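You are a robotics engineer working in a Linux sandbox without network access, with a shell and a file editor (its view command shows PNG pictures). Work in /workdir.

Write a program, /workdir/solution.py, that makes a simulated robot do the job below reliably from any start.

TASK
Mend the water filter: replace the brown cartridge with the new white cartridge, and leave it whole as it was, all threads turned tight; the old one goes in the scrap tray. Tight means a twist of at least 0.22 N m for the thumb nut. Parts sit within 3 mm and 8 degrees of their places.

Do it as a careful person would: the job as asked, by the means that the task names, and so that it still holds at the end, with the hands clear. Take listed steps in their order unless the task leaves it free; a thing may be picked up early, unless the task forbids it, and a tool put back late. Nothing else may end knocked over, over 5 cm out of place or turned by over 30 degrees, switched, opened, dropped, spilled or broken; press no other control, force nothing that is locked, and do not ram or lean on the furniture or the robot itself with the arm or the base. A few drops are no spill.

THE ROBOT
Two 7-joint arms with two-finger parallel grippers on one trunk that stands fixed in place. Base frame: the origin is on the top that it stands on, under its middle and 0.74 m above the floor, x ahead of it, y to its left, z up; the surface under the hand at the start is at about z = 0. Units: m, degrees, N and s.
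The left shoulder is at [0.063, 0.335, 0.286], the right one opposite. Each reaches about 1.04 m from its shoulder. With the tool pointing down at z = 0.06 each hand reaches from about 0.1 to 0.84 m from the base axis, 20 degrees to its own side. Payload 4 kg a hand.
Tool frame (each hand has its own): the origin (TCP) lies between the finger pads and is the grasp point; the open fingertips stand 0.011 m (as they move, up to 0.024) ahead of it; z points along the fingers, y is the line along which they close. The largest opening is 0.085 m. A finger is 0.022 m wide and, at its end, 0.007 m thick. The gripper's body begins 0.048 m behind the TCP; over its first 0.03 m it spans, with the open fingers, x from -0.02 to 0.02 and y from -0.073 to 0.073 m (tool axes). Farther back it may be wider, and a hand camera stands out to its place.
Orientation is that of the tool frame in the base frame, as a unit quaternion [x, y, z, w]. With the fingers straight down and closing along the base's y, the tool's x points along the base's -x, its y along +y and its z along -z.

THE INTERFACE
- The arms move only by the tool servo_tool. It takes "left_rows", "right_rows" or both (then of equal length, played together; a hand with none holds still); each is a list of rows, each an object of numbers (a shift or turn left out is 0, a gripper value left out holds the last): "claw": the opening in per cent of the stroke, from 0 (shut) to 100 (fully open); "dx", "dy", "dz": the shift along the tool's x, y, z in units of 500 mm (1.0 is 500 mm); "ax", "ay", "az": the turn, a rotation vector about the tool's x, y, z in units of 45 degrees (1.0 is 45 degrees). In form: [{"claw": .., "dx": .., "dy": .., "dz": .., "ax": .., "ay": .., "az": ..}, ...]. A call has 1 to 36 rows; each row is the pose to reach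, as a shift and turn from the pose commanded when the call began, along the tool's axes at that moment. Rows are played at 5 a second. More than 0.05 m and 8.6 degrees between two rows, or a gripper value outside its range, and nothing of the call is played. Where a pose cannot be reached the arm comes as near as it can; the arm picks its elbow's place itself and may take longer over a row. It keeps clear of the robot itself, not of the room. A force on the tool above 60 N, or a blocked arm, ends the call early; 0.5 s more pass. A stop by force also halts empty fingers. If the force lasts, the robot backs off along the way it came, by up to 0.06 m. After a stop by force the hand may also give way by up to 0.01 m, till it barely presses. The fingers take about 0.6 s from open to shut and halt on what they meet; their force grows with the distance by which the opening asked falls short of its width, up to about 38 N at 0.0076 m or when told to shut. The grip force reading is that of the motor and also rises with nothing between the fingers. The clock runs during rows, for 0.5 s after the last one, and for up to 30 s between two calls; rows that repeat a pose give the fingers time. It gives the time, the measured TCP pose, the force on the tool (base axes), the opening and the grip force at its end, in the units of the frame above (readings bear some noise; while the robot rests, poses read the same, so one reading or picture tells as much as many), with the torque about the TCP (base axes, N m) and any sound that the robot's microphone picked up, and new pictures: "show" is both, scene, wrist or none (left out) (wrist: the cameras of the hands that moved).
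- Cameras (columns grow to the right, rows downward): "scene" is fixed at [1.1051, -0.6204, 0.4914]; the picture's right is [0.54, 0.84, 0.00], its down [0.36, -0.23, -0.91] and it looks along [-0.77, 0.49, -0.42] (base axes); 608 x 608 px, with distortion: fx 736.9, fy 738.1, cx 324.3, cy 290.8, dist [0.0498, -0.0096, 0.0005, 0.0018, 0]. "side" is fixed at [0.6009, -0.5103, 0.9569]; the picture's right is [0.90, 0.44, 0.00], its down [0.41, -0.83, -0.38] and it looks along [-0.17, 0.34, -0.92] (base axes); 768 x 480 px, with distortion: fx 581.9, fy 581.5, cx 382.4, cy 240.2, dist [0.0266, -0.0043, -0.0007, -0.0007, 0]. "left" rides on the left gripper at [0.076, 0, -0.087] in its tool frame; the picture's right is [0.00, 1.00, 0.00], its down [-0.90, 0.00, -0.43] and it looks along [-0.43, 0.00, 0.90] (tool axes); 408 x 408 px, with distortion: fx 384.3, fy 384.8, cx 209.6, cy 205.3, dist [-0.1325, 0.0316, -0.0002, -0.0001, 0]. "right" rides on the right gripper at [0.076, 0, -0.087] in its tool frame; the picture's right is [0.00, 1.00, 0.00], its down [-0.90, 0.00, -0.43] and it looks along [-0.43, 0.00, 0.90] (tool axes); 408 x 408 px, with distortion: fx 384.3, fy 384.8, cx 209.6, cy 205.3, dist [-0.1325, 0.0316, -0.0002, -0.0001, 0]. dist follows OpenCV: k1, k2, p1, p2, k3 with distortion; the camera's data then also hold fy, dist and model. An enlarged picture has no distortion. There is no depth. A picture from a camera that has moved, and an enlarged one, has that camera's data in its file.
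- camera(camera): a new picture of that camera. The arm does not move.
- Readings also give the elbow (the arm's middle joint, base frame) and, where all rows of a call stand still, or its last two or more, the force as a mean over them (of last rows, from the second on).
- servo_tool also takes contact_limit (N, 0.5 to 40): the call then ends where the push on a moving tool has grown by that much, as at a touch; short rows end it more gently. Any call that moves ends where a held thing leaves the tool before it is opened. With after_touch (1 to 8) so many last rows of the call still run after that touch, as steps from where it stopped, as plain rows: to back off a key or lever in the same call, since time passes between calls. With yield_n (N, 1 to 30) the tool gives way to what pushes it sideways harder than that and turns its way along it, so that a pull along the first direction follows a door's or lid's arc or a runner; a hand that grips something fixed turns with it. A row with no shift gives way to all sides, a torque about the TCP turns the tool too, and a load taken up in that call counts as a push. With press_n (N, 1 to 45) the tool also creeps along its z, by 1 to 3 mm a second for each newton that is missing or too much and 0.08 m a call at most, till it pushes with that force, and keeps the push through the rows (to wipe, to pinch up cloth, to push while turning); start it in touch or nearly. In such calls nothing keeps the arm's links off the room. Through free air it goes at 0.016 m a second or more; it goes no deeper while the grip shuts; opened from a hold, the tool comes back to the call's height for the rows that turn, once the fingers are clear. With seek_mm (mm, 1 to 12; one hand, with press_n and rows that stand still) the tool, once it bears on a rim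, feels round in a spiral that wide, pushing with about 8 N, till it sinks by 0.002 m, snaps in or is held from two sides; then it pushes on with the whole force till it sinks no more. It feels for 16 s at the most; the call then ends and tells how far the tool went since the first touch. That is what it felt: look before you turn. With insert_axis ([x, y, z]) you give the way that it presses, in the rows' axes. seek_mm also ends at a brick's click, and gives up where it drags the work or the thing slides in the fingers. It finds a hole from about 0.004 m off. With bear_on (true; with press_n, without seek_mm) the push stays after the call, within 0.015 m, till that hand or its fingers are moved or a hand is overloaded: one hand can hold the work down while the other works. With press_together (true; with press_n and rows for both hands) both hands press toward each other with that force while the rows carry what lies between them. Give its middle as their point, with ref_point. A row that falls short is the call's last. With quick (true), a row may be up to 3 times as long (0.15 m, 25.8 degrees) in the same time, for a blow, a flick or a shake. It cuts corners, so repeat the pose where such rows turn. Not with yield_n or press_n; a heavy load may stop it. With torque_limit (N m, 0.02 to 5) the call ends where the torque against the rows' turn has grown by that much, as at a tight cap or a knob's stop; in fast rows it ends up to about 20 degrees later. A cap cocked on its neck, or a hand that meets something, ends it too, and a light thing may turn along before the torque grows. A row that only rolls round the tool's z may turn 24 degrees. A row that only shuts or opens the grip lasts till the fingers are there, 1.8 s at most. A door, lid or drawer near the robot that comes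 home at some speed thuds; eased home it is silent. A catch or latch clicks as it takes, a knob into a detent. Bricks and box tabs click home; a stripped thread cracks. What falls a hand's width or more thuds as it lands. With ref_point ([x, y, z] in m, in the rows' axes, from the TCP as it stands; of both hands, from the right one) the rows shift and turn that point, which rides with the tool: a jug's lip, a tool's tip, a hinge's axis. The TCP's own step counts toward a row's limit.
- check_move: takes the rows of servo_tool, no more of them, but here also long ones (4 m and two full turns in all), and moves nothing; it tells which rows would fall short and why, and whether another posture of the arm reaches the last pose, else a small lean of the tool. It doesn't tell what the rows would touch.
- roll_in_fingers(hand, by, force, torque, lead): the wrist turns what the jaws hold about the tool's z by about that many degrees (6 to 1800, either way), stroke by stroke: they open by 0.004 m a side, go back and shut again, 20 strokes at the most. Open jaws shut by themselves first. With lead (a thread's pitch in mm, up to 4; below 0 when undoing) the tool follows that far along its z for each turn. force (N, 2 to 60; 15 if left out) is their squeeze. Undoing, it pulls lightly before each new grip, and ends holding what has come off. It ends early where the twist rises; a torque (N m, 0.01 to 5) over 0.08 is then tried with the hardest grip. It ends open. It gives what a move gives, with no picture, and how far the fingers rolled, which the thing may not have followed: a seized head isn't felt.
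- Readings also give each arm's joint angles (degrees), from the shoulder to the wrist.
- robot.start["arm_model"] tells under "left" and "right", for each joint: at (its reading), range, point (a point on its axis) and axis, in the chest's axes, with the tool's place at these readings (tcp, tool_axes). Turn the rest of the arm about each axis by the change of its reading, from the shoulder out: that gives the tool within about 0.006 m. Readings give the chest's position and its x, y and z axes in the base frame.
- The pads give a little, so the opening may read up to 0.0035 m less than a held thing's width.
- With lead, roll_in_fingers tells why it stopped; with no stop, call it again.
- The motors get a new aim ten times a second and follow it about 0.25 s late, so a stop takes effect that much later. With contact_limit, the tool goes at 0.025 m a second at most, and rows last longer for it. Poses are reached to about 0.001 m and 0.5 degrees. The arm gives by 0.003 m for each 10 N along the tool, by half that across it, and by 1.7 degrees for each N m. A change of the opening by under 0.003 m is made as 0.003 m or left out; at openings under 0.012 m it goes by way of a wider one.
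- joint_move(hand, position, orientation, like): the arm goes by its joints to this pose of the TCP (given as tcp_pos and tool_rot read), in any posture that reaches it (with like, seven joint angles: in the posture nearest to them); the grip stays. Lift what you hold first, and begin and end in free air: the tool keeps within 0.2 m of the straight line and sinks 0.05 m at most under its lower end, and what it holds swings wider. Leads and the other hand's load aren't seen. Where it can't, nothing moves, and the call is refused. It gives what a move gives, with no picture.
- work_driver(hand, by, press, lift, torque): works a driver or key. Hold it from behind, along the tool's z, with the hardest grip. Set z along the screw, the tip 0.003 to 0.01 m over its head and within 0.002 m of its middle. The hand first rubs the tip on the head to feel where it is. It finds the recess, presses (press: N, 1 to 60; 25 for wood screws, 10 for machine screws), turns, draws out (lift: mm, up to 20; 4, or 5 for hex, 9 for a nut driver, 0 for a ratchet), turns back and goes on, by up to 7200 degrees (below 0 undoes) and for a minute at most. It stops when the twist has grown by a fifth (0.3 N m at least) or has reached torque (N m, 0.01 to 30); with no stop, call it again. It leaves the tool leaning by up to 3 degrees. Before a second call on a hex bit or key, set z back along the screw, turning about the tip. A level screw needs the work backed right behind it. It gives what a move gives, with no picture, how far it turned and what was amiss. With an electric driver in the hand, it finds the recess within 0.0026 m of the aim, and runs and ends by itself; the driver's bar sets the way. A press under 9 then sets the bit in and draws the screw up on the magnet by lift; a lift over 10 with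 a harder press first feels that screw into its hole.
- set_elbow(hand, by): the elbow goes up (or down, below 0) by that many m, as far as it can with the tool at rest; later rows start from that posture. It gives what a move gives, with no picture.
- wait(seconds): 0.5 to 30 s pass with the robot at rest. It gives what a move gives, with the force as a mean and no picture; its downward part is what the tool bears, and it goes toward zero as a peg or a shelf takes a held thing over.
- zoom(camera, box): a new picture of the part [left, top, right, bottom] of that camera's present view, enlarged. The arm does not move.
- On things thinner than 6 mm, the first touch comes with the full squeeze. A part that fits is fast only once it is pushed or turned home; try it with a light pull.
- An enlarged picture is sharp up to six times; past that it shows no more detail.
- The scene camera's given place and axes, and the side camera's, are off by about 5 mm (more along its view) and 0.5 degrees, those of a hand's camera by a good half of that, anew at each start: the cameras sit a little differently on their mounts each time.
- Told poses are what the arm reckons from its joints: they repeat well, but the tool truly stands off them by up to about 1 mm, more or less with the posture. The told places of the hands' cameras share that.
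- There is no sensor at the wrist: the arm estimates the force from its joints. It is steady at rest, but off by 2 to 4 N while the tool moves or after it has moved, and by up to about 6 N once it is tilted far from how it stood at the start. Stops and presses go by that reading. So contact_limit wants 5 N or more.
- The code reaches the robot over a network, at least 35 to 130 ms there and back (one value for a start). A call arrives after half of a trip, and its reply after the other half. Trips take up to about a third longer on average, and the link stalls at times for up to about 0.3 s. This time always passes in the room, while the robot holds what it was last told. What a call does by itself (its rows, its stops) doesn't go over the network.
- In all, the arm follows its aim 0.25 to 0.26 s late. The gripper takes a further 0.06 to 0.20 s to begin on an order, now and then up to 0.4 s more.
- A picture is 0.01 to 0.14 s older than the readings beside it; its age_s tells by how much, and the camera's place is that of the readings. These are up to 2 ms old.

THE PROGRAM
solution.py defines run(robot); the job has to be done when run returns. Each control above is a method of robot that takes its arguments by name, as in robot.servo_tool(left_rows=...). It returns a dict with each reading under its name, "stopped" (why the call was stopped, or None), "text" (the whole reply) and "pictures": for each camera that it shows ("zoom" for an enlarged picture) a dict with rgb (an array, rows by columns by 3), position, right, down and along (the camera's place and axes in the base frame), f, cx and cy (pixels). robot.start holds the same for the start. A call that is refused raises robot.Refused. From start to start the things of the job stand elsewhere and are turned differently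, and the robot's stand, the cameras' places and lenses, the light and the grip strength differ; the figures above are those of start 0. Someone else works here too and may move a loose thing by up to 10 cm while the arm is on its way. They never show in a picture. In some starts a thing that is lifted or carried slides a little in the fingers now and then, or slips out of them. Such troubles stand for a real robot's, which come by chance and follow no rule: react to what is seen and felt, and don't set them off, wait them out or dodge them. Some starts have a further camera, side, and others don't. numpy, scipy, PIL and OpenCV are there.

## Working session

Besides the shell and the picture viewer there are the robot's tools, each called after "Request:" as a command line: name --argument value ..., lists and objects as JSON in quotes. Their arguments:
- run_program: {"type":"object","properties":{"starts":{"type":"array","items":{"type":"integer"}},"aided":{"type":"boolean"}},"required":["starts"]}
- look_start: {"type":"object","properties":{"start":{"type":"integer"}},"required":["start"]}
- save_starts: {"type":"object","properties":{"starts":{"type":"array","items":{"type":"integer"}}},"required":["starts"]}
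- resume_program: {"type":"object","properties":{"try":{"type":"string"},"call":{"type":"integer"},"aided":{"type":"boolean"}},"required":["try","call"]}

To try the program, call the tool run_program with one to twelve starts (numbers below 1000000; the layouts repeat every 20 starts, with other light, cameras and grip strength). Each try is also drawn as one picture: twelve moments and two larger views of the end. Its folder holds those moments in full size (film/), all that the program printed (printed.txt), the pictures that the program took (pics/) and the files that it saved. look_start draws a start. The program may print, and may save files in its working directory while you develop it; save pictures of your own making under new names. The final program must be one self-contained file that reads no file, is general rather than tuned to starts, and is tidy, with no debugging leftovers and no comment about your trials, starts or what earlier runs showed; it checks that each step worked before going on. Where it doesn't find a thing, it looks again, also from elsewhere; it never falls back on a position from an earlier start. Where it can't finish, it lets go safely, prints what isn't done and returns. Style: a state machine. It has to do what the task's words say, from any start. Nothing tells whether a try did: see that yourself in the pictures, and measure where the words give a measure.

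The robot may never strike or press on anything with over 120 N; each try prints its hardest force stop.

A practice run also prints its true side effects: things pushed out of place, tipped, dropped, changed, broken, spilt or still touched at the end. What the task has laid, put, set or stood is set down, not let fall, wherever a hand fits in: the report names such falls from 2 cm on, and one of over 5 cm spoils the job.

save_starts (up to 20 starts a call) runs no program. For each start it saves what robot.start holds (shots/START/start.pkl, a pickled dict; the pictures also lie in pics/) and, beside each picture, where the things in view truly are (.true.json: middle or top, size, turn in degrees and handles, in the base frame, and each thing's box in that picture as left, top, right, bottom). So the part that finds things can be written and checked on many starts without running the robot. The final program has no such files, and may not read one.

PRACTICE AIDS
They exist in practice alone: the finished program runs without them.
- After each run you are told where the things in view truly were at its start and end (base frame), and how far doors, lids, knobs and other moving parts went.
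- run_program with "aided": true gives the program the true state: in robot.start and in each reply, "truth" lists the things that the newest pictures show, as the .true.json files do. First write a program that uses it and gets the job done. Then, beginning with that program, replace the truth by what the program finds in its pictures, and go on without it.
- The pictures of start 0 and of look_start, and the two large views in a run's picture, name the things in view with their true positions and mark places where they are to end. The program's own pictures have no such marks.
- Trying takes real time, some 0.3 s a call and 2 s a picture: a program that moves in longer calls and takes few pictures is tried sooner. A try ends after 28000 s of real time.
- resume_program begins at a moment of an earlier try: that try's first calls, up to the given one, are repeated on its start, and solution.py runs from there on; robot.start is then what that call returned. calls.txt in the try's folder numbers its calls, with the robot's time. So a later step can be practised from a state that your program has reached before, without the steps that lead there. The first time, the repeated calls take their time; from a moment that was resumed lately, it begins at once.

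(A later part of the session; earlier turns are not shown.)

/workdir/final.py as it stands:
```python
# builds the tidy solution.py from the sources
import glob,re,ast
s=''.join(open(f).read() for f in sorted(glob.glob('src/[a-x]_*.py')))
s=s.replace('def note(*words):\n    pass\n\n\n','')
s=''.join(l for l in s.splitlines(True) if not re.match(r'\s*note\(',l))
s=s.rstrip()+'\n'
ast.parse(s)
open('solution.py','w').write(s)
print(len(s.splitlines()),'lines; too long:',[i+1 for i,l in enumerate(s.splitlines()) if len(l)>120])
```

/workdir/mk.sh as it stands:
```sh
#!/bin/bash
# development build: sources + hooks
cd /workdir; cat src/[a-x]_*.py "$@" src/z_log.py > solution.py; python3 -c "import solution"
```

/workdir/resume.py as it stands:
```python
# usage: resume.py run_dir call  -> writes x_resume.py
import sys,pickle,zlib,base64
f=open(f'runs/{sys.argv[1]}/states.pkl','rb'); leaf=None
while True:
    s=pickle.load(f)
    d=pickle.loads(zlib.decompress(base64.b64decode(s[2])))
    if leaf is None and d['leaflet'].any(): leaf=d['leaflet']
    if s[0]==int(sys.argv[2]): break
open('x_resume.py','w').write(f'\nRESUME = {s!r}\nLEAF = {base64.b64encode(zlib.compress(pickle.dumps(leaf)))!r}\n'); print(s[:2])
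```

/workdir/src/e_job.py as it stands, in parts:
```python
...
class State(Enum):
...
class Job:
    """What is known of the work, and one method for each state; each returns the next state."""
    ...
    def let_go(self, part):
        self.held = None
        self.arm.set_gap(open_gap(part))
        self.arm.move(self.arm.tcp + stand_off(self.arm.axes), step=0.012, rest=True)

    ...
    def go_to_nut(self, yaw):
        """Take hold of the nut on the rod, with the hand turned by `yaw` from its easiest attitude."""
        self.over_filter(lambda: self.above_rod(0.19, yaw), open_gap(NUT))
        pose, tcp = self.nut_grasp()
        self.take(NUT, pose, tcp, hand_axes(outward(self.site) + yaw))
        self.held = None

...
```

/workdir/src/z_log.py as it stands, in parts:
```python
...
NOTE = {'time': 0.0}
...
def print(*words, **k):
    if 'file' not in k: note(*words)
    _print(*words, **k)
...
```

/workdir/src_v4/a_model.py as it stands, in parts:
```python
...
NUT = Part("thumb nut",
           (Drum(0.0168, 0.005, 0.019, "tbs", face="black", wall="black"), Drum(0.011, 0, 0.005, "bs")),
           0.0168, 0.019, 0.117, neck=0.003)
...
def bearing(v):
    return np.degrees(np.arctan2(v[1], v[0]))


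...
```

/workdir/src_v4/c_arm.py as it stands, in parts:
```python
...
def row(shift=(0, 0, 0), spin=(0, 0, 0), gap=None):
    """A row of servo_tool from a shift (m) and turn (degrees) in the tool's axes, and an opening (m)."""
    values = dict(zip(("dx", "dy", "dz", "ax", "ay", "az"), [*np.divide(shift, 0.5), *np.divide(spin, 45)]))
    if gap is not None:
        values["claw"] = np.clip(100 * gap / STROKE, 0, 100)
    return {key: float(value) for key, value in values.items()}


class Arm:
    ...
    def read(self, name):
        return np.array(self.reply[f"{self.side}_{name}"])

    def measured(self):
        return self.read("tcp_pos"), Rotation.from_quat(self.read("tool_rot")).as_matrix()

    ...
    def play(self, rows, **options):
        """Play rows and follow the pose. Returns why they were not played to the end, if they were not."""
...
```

Request:
resume_program --try "030_start219" --call 396 --aided true

```text
start 219: the program ran to its end; ended at 757 s after 60 calls; force stops 0; side effects: wf knob is still touched; picture: runs/031_start219/film.png
truly, at the start (base frame, m): filter base middle [0.407, -0.178, 0.065], turned 28.0 degrees; white cartridge middle [0.658, -0.191, 0.048], turned -19.0 degrees; sealing collar middle [0.413, -0.182, 0.105], turned 28.0 degrees; filter housing middle [0.413, -0.182, 0.07], turned 28.0 degrees; thumb nut middle [0.413, -0.182, 0.127], turned 28.0 degrees; brown cartridge middle [0.413, -0.182, 0.06], turned 28.0 degrees; scrap top [0.141, -0.139, 0.004], turned 29.0 degrees; filter leaflet middle [0.38, 0.065, 0.133], turned 0.0 degrees; drip hose middle [0.68, 0.028, 0.003]; drip hose middle [0.68, -0.025, 0.003]; small blue board middle [0.618, -0.138, 0.005], turned 8.0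 degrees; hose connector middle [0.774, 0.045, 0.007], turned 89.0 degrees; hose connector middle [0.774, 0.011, 0.007], turned -89.0 degrees; hose connector middle [0.774, -0.008, 0.007], turned 89.0 degrees; hose connector middle [0.774, -0.042, 0.007], turned -89.0 degrees; teal shorts middle [0.374, 0.272, 0.031], its own corners (two of the hem, then the upper outer ends) [[0.341, 0.219, 0.001], [0.441, 0.18, 0.001], [0.443, 0.356, 0.001], [0.312, 0.299, 0.002]], the middle of its top edge [0.289, 0.357, 0.001], 20% lying open
truly, at the end (base frame, m): filter base middle [0.407, -0.178, 0.065], turned 28.0 degrees; white cartridge middle [0.414, -0.181, 0.06], turned -20.0 degrees; sealing collar middle [0.413, -0.181, 0.105], turned 29.0 degrees; filter housing middle [0.413, -0.182, 0.07], turned 8.0 degrees; thumb nut middle [0.413, -0.182, 0.127], turned -44.0 degrees; brown cartridge middle [0.156, -0.115, 0.042], turned 132.0 degrees; scrap top [0.141, -0.139, 0.004], turned 29.0 degrees; filter leaflet middle [0.38, 0.065, 0.133], turned 0.0 degrees; small blue board middle [0.618, -0.138, 0.005], turned 8.0 degrees; scrap tray middle [0.141, -0.139, 0.015], turned 29.0 degrees; drip hose middle [0.68, -0.025, 0.003]; drip hose middle [0.68, 0.028, 0.003]; drip hose middle [0.31, -0.195, -0.207]; drip hose middle [0.24, -0.195, -0.207]; teal shorts middle [0.374, 0.272, 0.031], its own corners (two of the hem, then the upper outer ends) [[0.341, 0.219, 0.001], [0.441, 0.18, 0.001], [0.443, 0.356, 0.001], [0.312, 0.299, 0.002]], the middle of its top edge [0.289, 0.357, 0.001], 20% lying open; hose connector middle [0.774, -0.042, 0.007], turned -89.0 degrees
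start 0.09 {'filter ba': None, 'thumb nut': None} [{'name': 'thumb nut', 'centre': [0.413, -0.182, 0.127], 'size': [0.034, 0.034, 0.019], 'yaw': -43.0, 'tilt': 0, 'foot_top_z': [0.117, 0.136]}]
cw 0 0.19 22.37 {'filter ba': None, 'thumb nut': None}
cw 1 0.2 21.79 {'filter ba': None, 'thumb nut': None}
cw 2 0.19 21.43 {'filter ba': None, 'thumb nut': None}
cw 3 0.11 20.73 {'filter ba': None, 'thumb nut': None}
cw 4 0.06 20.04 {'filter ba': None, 'thumb nut': None}
cw 5 0.18 19.34 {'filter ba': None, 'thumb nut': None}
cw 6 -0.29 19.0 {'filter ba': None, 'thumb nut': None}
cw 7 0.14 18.3 {'filter ba': None, 'thumb nut': None}
cw 8 0.05 17.49 {'filter ba': None, 'thumb nut': None}
cw 9 -0.07 17.14 {'filter ba': None, 'thumb nut': None}
cw 10 -0.07 16.44 {'filter ba': None, 'thumb nut': None}
cw 11 -0.05 16.1 {'filter ba': None, 'thumb nut': None}
ccw 0 -0.3 15.98 {'filter ba': None, 'thumb nut': None}
ccw 1 -0.5 16.44 {'filter ba': None, 'thumb nut': None}
ccw 2 -0.39 17.25 {'filter ba': None, 'thumb nut': None}
ccw 3 -0.02 17.72 {'filter ba': None, 'thumb nut': None}
ccw 4 -0.53 18.19 {'filter ba': None, 'thumb nut': None}
ccw 5 -0.41 18.64 {'filter ba': None, 'thumb nut': None}
ccw 6 -0.27 19.58 {'filter ba': None, 'thumb nut': None}
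ccw 7 -0.49 20.04 {'filter ba': None, 'thumb nut': None}
ccw 8 -0.21 20.73 {'filter ba': None, 'thumb nut': None}
ccw 9 -0.51 21.2 {'filter ba': None, 'thumb nut': None}
ccw 10 -0.36 21.9 {'filter ba': None, 'thumb nut': None}
ccw 11 -0.07 22.26 {'filter ba': None, 'thumb nut': None}
```

```bash
cd /workdir && cat > x2.py <<'E'
def _inspect(self):
    self.go_to_nut(0)
    def turned():
        self.robot.camera(camera='scene')
        return {t['name'][:9]: t['yaw'] for t in NOTE['truth'] if t['name'] in ('thumb nut', 'filter base')}
    self.arm.play([row()] * 4); t0 = self.arm.read('torque')[2]
    print('start', t0, turned(), self.arm.gap)
    for sign, n in ((-1, 12), (1, 26)):
        for i in range(n):
            self.arm.play([row(spin=(0, 0, -sign * 0.6 * k)) for k in range(1, 6)]); moving = self.arm.read('torque')[2]
            ts = []
            for _ in range(3):
                self.arm.reply = self.robot.wait(seconds=0.5); ts.append(self.arm.read('torque')[2])
            hand = bearing(self.arm.measured()[1][:, 0])
            print('cw' if sign < 0 else 'ccw', i, moving, np.array(ts), f'hand {hand:.1f} lag {bearing(self.arm.axes[:, 0]) - hand:.2f} gap {self.arm.gap*1000:.1f}', turned())
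    self.let_go(NUT)
    return State.END
Job.inspect = _inspect
E
./mk.sh x_resume.py x2.py
```

```text
(no output)
```

Request:
resume_program --try "030_start219" --call 396 --aided true

```text
start 219: the program ran to its end; ended at 911 s after 202 calls; force stops 0; side effects: none; picture: runs/032_start219/film.png
truly, at the start (base frame, m): filter base middle [0.407, -0.178, 0.065], turned 28.0 degrees; white cartridge middle [0.658, -0.191, 0.048], turned -19.0 degrees; sealing collar middle [0.413, -0.182, 0.105], turned 28.0 degrees; filter housing middle [0.413, -0.182, 0.07], turned 28.0 degrees; thumb nut middle [0.413, -0.182, 0.127], turned 28.0 degrees; brown cartridge middle [0.413, -0.182, 0.06], turned 28.0 degrees; scrap top [0.141, -0.139, 0.004], turned 29.0 degrees; filter leaflet middle [0.38, 0.065, 0.133], turned 0.0 degrees; drip hose middle [0.68, 0.028, 0.003]; drip hose middle [0.68, -0.025, 0.003]; small blue board middle [0.618, -0.138, 0.005], turned 8.0 degrees; hose connector middle [0.774, 0.045, 0.007], turned 89.0 degrees; hose connector middle [0.774, 0.011, 0.007], turned -89.0 degrees; hose connector middle [0.774, -0.008, 0.007], turned 89.0 degrees; hose connector middle [0.774, -0.042, 0.007], turned -89.0 degrees; teal shorts middle [0.374, 0.272, 0.031], its own corners (two of the hem, then the upper outer ends) [[0.341, 0.219, 0.001], [0.441, 0.18, 0.001], [0.443, 0.356, 0.001], [0.312, 0.299, 0.002]], the middle of its top edge [0.289, 0.357, 0.001], 20% lying open
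truly, at the end (base frame, m): filter base middle [0.407, -0.179, 0.065], turned 28.0 degrees; white cartridge middle [0.414, -0.182, 0.06], turned -20.0 degrees; sealing collar middle [0.413, -0.181, 0.105], turned 29.0 degrees; filter housing middle [0.412, -0.182, 0.07], turned 9.0 degrees; thumb nut middle [0.413, -0.182, 0.127], turned 19.0 degrees; brown cartridge middle [0.156, -0.115, 0.042], turned 132.0 degrees; scrap top [0.141, -0.139, 0.004], turned 29.0 degrees; filter leaflet middle [0.38, 0.065, 0.133], turned 0.0 degrees; small blue board middle [0.618, -0.138, 0.005], turned 8.0 degrees; scrap tray middle [0.141, -0.139, 0.015], turned 29.0 degrees; drip hose middle [0.68, -0.025, 0.003]; teal shorts middle [0.374, 0.272, 0.031], its own corners (two of the hem, then the upper outer ends) [[0.341, 0.219, 0.001], [0.441, 0.18, 0.001], [0.443, 0.356, 0.001], [0.312, 0.299, 0.002]], the middle of its top edge [0.289, 0.357, 0.001], 20% lying open; drip hose middle [0.68, 0.028, 0.003]; drip hose middle [0.31, -0.195, -0.207]; hose connector middle [0.774, -0.042, 0.007], turned -89.0 degrees
-50.0}
ccw 1 -0.38 [-0.4   0.04 -0.15] hand -7.5 lag 0.21 gap 33.2 {'filter ba': 28.0, 'thumb nut': -50.0}
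ccw 2 -0.45 [-0.2  -0.26 -0.38] hand -4.6 lag 0.34 gap 32.9 {'filter ba': 28.0, 'thumb nut': -50.0}
ccw 3 -0.58 [-0.23 -0.02 -0.36] hand -1.6 lag 0.36 gap 33.2 {'filter ba': 28.0, 'thumb nut': -49.0}
ccw 4 -0.73 [-0.07 -0.38 -0.57] hand 1.3 lag 0.50 gap 33.2 {'filter ba': 28.0, 'thumb nut': -46.0}
ccw 5 -0.63 [-0.54 -0.07 -0.3 ] hand 4.2 lag 0.51 gap 33.2 {'filter ba': 28.0, 'thumb nut': -43.0}
ccw 6 -0.59 [ 0.05 -0.52 -0.11] hand 7.6 lag 0.19 gap 33.2 {'filter ba': 28.0, 'thumb nut': -40.0}
ccw 7 -0.11 [0.18 0.13 0.17] hand 10.4 lag 0.32 gap 33.2 {'filter ba': 28.0, 'thumb nut': -37.0}
ccw 8 -0.03 [ 0.19  0.04 -0.24] hand 13.6 lag 0.20 gap 33.2 {'filter ba': 28.0, 'thumb nut': -33.0}
ccw 9 -0.15 [ 0.31  0.16 -0.1 ] hand 16.6 lag 0.20 gap 32.9 {'filter ba': 28.0, 'thumb nut': -30.0}
ccw 10 -0.21 [-0.24  0.13  0.09] hand 19.6 lag 0.17 gap 32.9 {'filter ba': 28.0, 'thumb nut': -27.0}
ccw 11 -0.06 [-0.06  0.01 -0.05] hand 22.6 lag 0.16 gap 32.9 {'filter ba': 28.0, 'thumb nut': -24.0}
ccw 12 -0.23 [-0.01 -0.18 -0.04] hand 25.7 lag 0.10 gap 32.9 {'filter ba': 28.0, 'thumb nut': -20.0}
ccw 13 -0.24 [-0.05 -0.1  -0.02] hand 28.5 lag 0.27 gap 32.9 {'filter ba': 28.0, 'thumb nut': -18.0}
ccw 14 0.02 [0.07 0.09 0.09] hand 31.8 lag -0.04 gap 32.9 {'filter ba': 28.0, 'thumb nut': -14.0}
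ccw 15 -0.03 [-0.02  0.   -0.04] hand 34.6 lag 0.21 gap 32.9 {'filter ba': 28.0, 'thumb nut': -11.0}
ccw 16 -0.1 [-0.04 -0.07 -0.08] hand 37.6 lag 0.20 gap 32.9 {'filter ba': 28.0, 'thumb nut': -8.0}
ccw 17 -0.06 [-0.05 -0.05 -0.05] hand 40.3 lag 0.41 gap 32.9 {'filter ba': 28.0, 'thumb nut': -5.0}
ccw 18 -0.24 [-0.25 -0.25 -0.25] hand 43.3 lag 0.43 gap 32.9 {'filter ba': 28.0, 'thumb nut': -2.0}
ccw 19 -0.07 [-0.07 -0.08 -0.07] hand 46.5 lag 0.24 gap 32.9 {'filter ba': 28.0, 'thumb nut': 1.0}
ccw 20 -0.06 [-0.06 -0.07 -0.08] hand 49.5 lag 0.22 gap 32.9 {'filter ba': 28.0, 'thumb nut': 4.0}
ccw 21 -0.18 [-0.16 -0.18 -0.17] hand 52.5 lag 0.29 gap 32.9 {'filter ba': 28.0, 'thumb nut': 7.0}
ccw 22 -0.09 [-0.09 -0.08 -0.06] hand 55.4 lag 0.32 gap 32.9 {'filter ba': 28.0, 'thumb nut': 10.0}
ccw 23 -0.05 [-0.05 -0.03 -0.03] hand 58.3 lag 0.45 gap 32.9 {'filter ba': 28.0, 'thumb nut': 13.0}
ccw 24 -0.08 [-0.09 -0.09 -0.07] hand 61.6 lag 0.16 gap 32.9 {'filter ba': 28.0, 'thumb nut': 16.0}
ccw 25 -0.15 [-0.13 -0.08 -0.1 ] hand 64.7 lag 0.08 gap 32.9 {'filter ba': 28.0, 'thumb nut': 19.0}
```

```bash
cd /workdir && grep -E "^(start|cw|ccw [01] )" runs/032_start219/notes.txt | cut -c1-140; grep -rh -i -A3 "torque asked" runs/0[01]*/printed.txt runs/0[01]*/notes.txt 2>/dev/null | cut -c1-400 | sort | uniq -c | sort -rn | head -8
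```

```text
start 0.09 {'filter ba': 28.0, 'thumb nut': -43.0} 0.0335 #1
cw 0 0.47 [ 0.29  0.35 -0.15] hand 19.8 lag -0.05 gap 34.1 {'filter ba': 28.0, 'thumb nut': -44.0} #1
cw 1 0.22 [ 0.3   0.26 -0.2 ] hand 16.7 lag 0.07 gap 34.1 {'filter ba': 28.0, 'thumb nut': -44.0} #1
cw 2 0.11 [ 0.18  0.12 -0.13] hand 13.4 lag 0.32 gap 34.1 {'filter ba': 28.0, 'thumb nut': -44.0} #1
cw 3 0.24 [ 0.27  0.11 -0.33] hand 10.3 lag 0.43 gap 33.5 {'filter ba': 28.0, 'thumb nut': -44.0} #1
cw 4 0.09 [-0.38 -0.47 -0.38] hand 7.6 lag 0.19 gap 33.5 {'filter ba': 28.0, 'thumb nut': -44.0} #1
cw 5 -0.17 [-0.02  0.   -0.52] hand 4.5 lag 0.28 gap 33.2 {'filter ba': 28.0, 'thumb nut': -44.0} #1
cw 6 0.33 [0.29 0.11 0.15] hand 1.9 lag -0.19 gap 32.9 {'filter ba': 28.0, 'thumb nut': -44.0} #1
cw 7 0.52 [0.52 0.57 0.24] hand -0.8 lag -0.44 gap 32.9 {'filter ba': 28.0, 'thumb nut': -44.0} #1
cw 8 0.63 [0.52 0.47 0.14] hand -3.9 lag -0.35 gap 33.2 {'filter ba': 28.0, 'thumb nut': -47.0} #1
cw 9 0.61 [0.57 0.56 0.19] hand -6.8 lag -0.48 gap 33.2 {'filter ba': 28.0, 'thumb nut': -49.0} #1
cw 10 0.54 [ 0.49 -0.02  0.36] hand -9.6 lag -0.60 gap 33.2 {'filter ba': 28.0, 'thumb nut': -50.0} #1
cw 11 0.45 [0.46 0.25 0.18] hand -12.9 lag -0.39 gap 33.5 {'filter ba': 28.0, 'thumb nut': -50.0} #1
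ccw 0 -0.19 [-0.27 -0.09  0.02] hand -9.9 lag -0.37 gap 33.2 {'filter ba': 28.0, 'thumb nut': -50.0} #1
ccw 1 -0.38 [-0.4   0.04 -0.15] hand -7.5 lag 0.21 gap 33.2 {'filter ba': 28.0, 'thumb nut': -50.0} #1
      9 --
      4    stopped: the twist at the wrist rose to the torque asked for #56
      3    stopped: the twist at the wrist rose to the torque asked for #74
      3    stopped: the twist at the wrist rose to the torque asked for #71
      2 screw 30 ['fingers rolled: 1.0'] #56
      2    stopped: the twist at the wrist rose to the torque asked for #92
      2    stopped: the twist at the wrist rose to the torque asked for #65
      1 {'stopped': 'the twist at the wrist rose to the torque asked for', 'fingers rolled': 41.0, 'strokes': 2} 115.4
```

```bash
cd /workdir && for r in runs/030_* runs/018_* runs/025_*; do echo "$(basename $r): $(grep -h -E '^screw|run down' $r/notes.txt | sed -e "s/\['fingers rolled: //" -e "s/'\].*//" -e 's/screw //' -e 's/#.*//' | tr '\n' '|')"; done; grep -n roll_in runs/030_start219/calls.txt; grep -A1 roll_in runs/030_start201/calls.txt;  grep -l "roll_in_fingers" *.py
```

```text
030_start201: run down to 1.2 |360 360.0|360 11.0|30 1.0|
030_start203: run down to 1.2 |360 360.0|360 11.0|30 6.0|
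030_start205: run down to 2.9 |360 360.0|360 360.0|360 11.0|30 1.0|
030_start206: run down to 1.2 |360 360.0|360 2.0|30 1.0|
030_start207: run down to 1.2 |360 360.0|360 11.0|30 1.0|
030_start208: run down to 1.2 |360 360.0|360 11.0|30 1.0|
030_start211: run down to 1.2 |360 360.0|360 11.0|30 1.0|
030_start212: run down to 1.2 |360 360.0|360 11.0|30 1.0|
030_start215: run down to 1.2 |360 360.0|360 10.0|30 1.0|
030_start216: run down to 1.2 |360 360.0|360 21.0|30 1.0|
030_start218: run down to 1.2 |360 360.0|360 1.0|30 1.0|
030_start219: run down to 1.2 |360 360.0|360 11.0|30 1.0|
018_start141: run down to 1.5 |360 360.0|360 62.0|30 1.0|
018_start143: run down to 1.5 |360 360.0|360 67.0|30 30.0|360 15.0|30 12.0|
018_start148: run down to 1.5 |360 360.0|360 71.0|30 1.0|
018_start149: run down to 1.5 |360 360.0|360 62.0|30 1.0|
018_start153: run down to 1.5 |360 360.0|360 63.0|30 1.0|
018_start156: run down to 1.5 |360 360.0|360 67.0|30 1.0|
025_start174: 
025_start177: run down to 1.2 |360 360.0|360 11.0|30 1.0|
025_start179: 
025_start181: run down to 1.2 |360 360.0|360 1.0|30 1.0|
025_start183: 
025_start190: run down to 1.2 |360 360.0|360 10.0|30 1.0|
392:392 667.8 s roll_in_fingers
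393:393 680.7 s roll_in_fingers
394:394 693.0 s roll_in_fingers
416 722.9 s roll_in_fingers
417 735.7 s roll_in_fingers
418 748.1 s roll_in_fingers
419 749.0 s servo_tool
e2.py
e5.py
solution.py
```

```bash
cd /workdir && cat > x2.py <<'E'
def _inspect(self):
    self.go_to_nut(0)
    def turned():
        self.robot.camera(camera='right')
        return {t['name'][:9]: t['yaw'] for t in NOTE['truth'] if t['name'] in ('thumb nut', 'filter base')}
    print('start', self.arm.read('torque')[2], turned(), self.arm.gap)
    for sign, n in ((1, 16),):
        for i in range(n):
            self.arm.play([row(spin=(0, 0, -sign * 0.5 * k)) for k in range(1, 6)]); moving = self.arm.read('torque')[2]
            hand = bearing(self.arm.measured()[1][:, 0])
            print('ccw', i, moving, f'hand {hand:.1f} gap {self.arm.gap*1000:.1f}', turned())
    self.let_go(NUT)
    return State.END
Job.inspect = _inspect
E
c=$(grep INSPECT runs/030_start206/notes.txt | awk '{print $4}'); echo $c; python3 resume.py 030_start206 $c; ./mk.sh x_resume.py x2.py
```

```text
424
(424, 'INSPECT')
```

Request:
resume_program --try "030_start206" --call 424 --aided true

```text
start 206: the program ran to its end; ended at 810 s after 45 calls; force stops 0; side effects: none; picture: runs/033_start206/film.png
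truly, at the start (base frame, m): filter base middle [0.51, -0.152, 0.065], turned -5.0 degrees; white cartridge middle [0.766, -0.157, 0.048], turned 176.0 degrees; sealing collar middle [0.514, -0.158, 0.105], turned -5.0 degrees; filter housing middle [0.514, -0.158, 0.07], turned -5.0 degrees; thumb nut middle [0.514, -0.158, 0.127], turned -5.0 degrees; brown cartridge middle [0.514, -0.158, 0.06], turned -5.0 degrees; scrap top [0.227, -0.135, 0.004], turned -18.0 degrees; filter leaflet middle [0.459, 0.107, 0.133], turned -1.0 degrees
truly, at the end (base frame, m): filter base middle [0.51, -0.152, 0.065], turned -5.0 degrees; white cartridge middle [0.514, -0.159, 0.06], turned -176.0 degrees; sealing collar middle [0.515, -0.159, 0.105], turned -4.0 degrees; filter housing middle [0.514, -0.158, 0.07], turned -5.0 degrees; thumb nut middle [0.514, -0.159, 0.127], turned -45.0 degrees; brown cartridge middle [0.232, -0.136, 0.042], turned 23.0 degrees; scrap top [0.227, -0.135, 0.004], turned -18.0 degrees; filter leaflet middle [0.459, 0.107, 0.133], turned -1.0 degrees; small blue board middle [0.72, -0.105, 0.005], turned -16.0 degrees; scrap tray middle [0.227, -0.135, 0.015], turned -18.0 degrees; drip hose middle [0.78, 0.025, 0.003]; teal shorts middle [0.474, 0.322, 0.031], its own corners (two of the hem, then the upper outer ends) [[0.441, 0.269, 0.001], [0.541, 0.23, 0.001], [0.543, 0.406, 0.001], [0.412, 0.349, 0.002]], the middle of its top edge [0.389, 0.407, 0.001], 20% lying open; drip hose middle [0.78, 0.078, 0.003]; hose connector middle [0.874, 0.008, 0.007], turned -89.0 degrees
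start -0.07 {'filter ba': -5.0, 'thumb nut': -72.0} 0.034
ccw 0 -0.26 hand 22.8 gap 33.7 {'filter ba': -5.0, 'thumb nut': -72.0}
ccw 1 -0.14 hand 25.2 gap 33.7 {'filter ba': -5.0, 'thumb nut': -72.0}
ccw 2 -0.23 hand 27.8 gap 33.7 {'filter ba': -5.0, 'thumb nut': -72.0}
ccw 3 -0.19 hand 30.3 gap 33.1 {'filter ba': -5.0, 'thumb nut': -72.0}
ccw 4 -0.45 hand 32.5 gap 32.8 {'filter ba': -5.0, 'thumb nut': -72.0}
ccw 5 -0.23 hand 35.3 gap 32.8 {'filter ba': -5.0, 'thumb nut': -69.0}
ccw 6 -0.38 hand 37.7 gap 32.8 {'filter ba': -5.0, 'thumb nut': -67.0}
ccw 7 -0.31 hand 40.3 gap 32.8 {'filter ba': -5.0, 'thumb nut': -65.0}
ccw 8 -0.07 hand 42.9 gap 32.8 {'filter ba': -5.0, 'thumb nut': -62.0}
ccw 9 0.04 hand 45.5 gap 32.8 {'filter ba': -5.0, 'thumb nut': -59.0}
ccw 10 -0.2 hand 48.2 gap 32.8 {'filter ba': -5.0, 'thumb nut': -57.0}
ccw 11 0.16 hand 50.6 gap 32.8 {'filter ba': -5.0, 'thumb nut': -54.0}
ccw 12 0.04 hand 53.4 gap 32.8 {'filter ba': -5.0, 'thumb nut': -52.0}
ccw 13 -0.07 hand 55.5 gap 32.8 {'filter ba': -5.0, 'thumb nut': -50.0}
ccw 14 0.09 hand 58.2 gap 32.8 {'filter ba': -5.0, 'thumb nut': -47.0}
ccw 15 -0.04 hand 60.7 gap 32.8 {'filter ba': -5.0, 'thumb nut': -45.0}
```

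```bash
cd /workdir && python3 final.py && python3 - <<'E'
import ast,re
s=open('/workdir/solution.py').read(); t=ast.parse(s)
# names defined but never used
defs=[n.name for n in ast.walk(t) if isinstance(n,(ast.FunctionDef,ast.ClassDef))]+[x.id for n in t.body if isinstance(n,ast.Assign) for tt in n.targets for x in ast.walk(tt) if isinstance(x,ast.Name)]
print([d for d in defs if len(re.findall(r'\b'+d+r'\b',s))<2 and not d.startswith('__')])
# locals assigned but unused
for f in ast.walk(t):
    if isinstance(f,ast.FunctionDef):
        st={n.id for n in ast.walk(f) if isinstance(n,ast.Name) and isinstance(n.ctx,ast.Store)}|{a.arg for a in f.args.args}
        ld={n.id for n in ast.walk(f) if isinstance(n,ast.Name) and isinstance(n.ctx,ast.Load)}
        if st-ld-{'_','self'}: print(f.name,st-ld-{'_','self'})
import solution
E
grep -n -E "open\(|pickle|truth|DEV" solution.py; cp solution.py final_v1.py; rm -rf src_v5; cp -r src src_v5
```

```text
1791 lines; too long: []
['make_room', 'survey', 'calibrate', 'choose', 'unscrew', 'take_off', 'fetch', 'discard', 'start_nut', 'screw_down', 'tighten', 'inspect', 'give_up']
```

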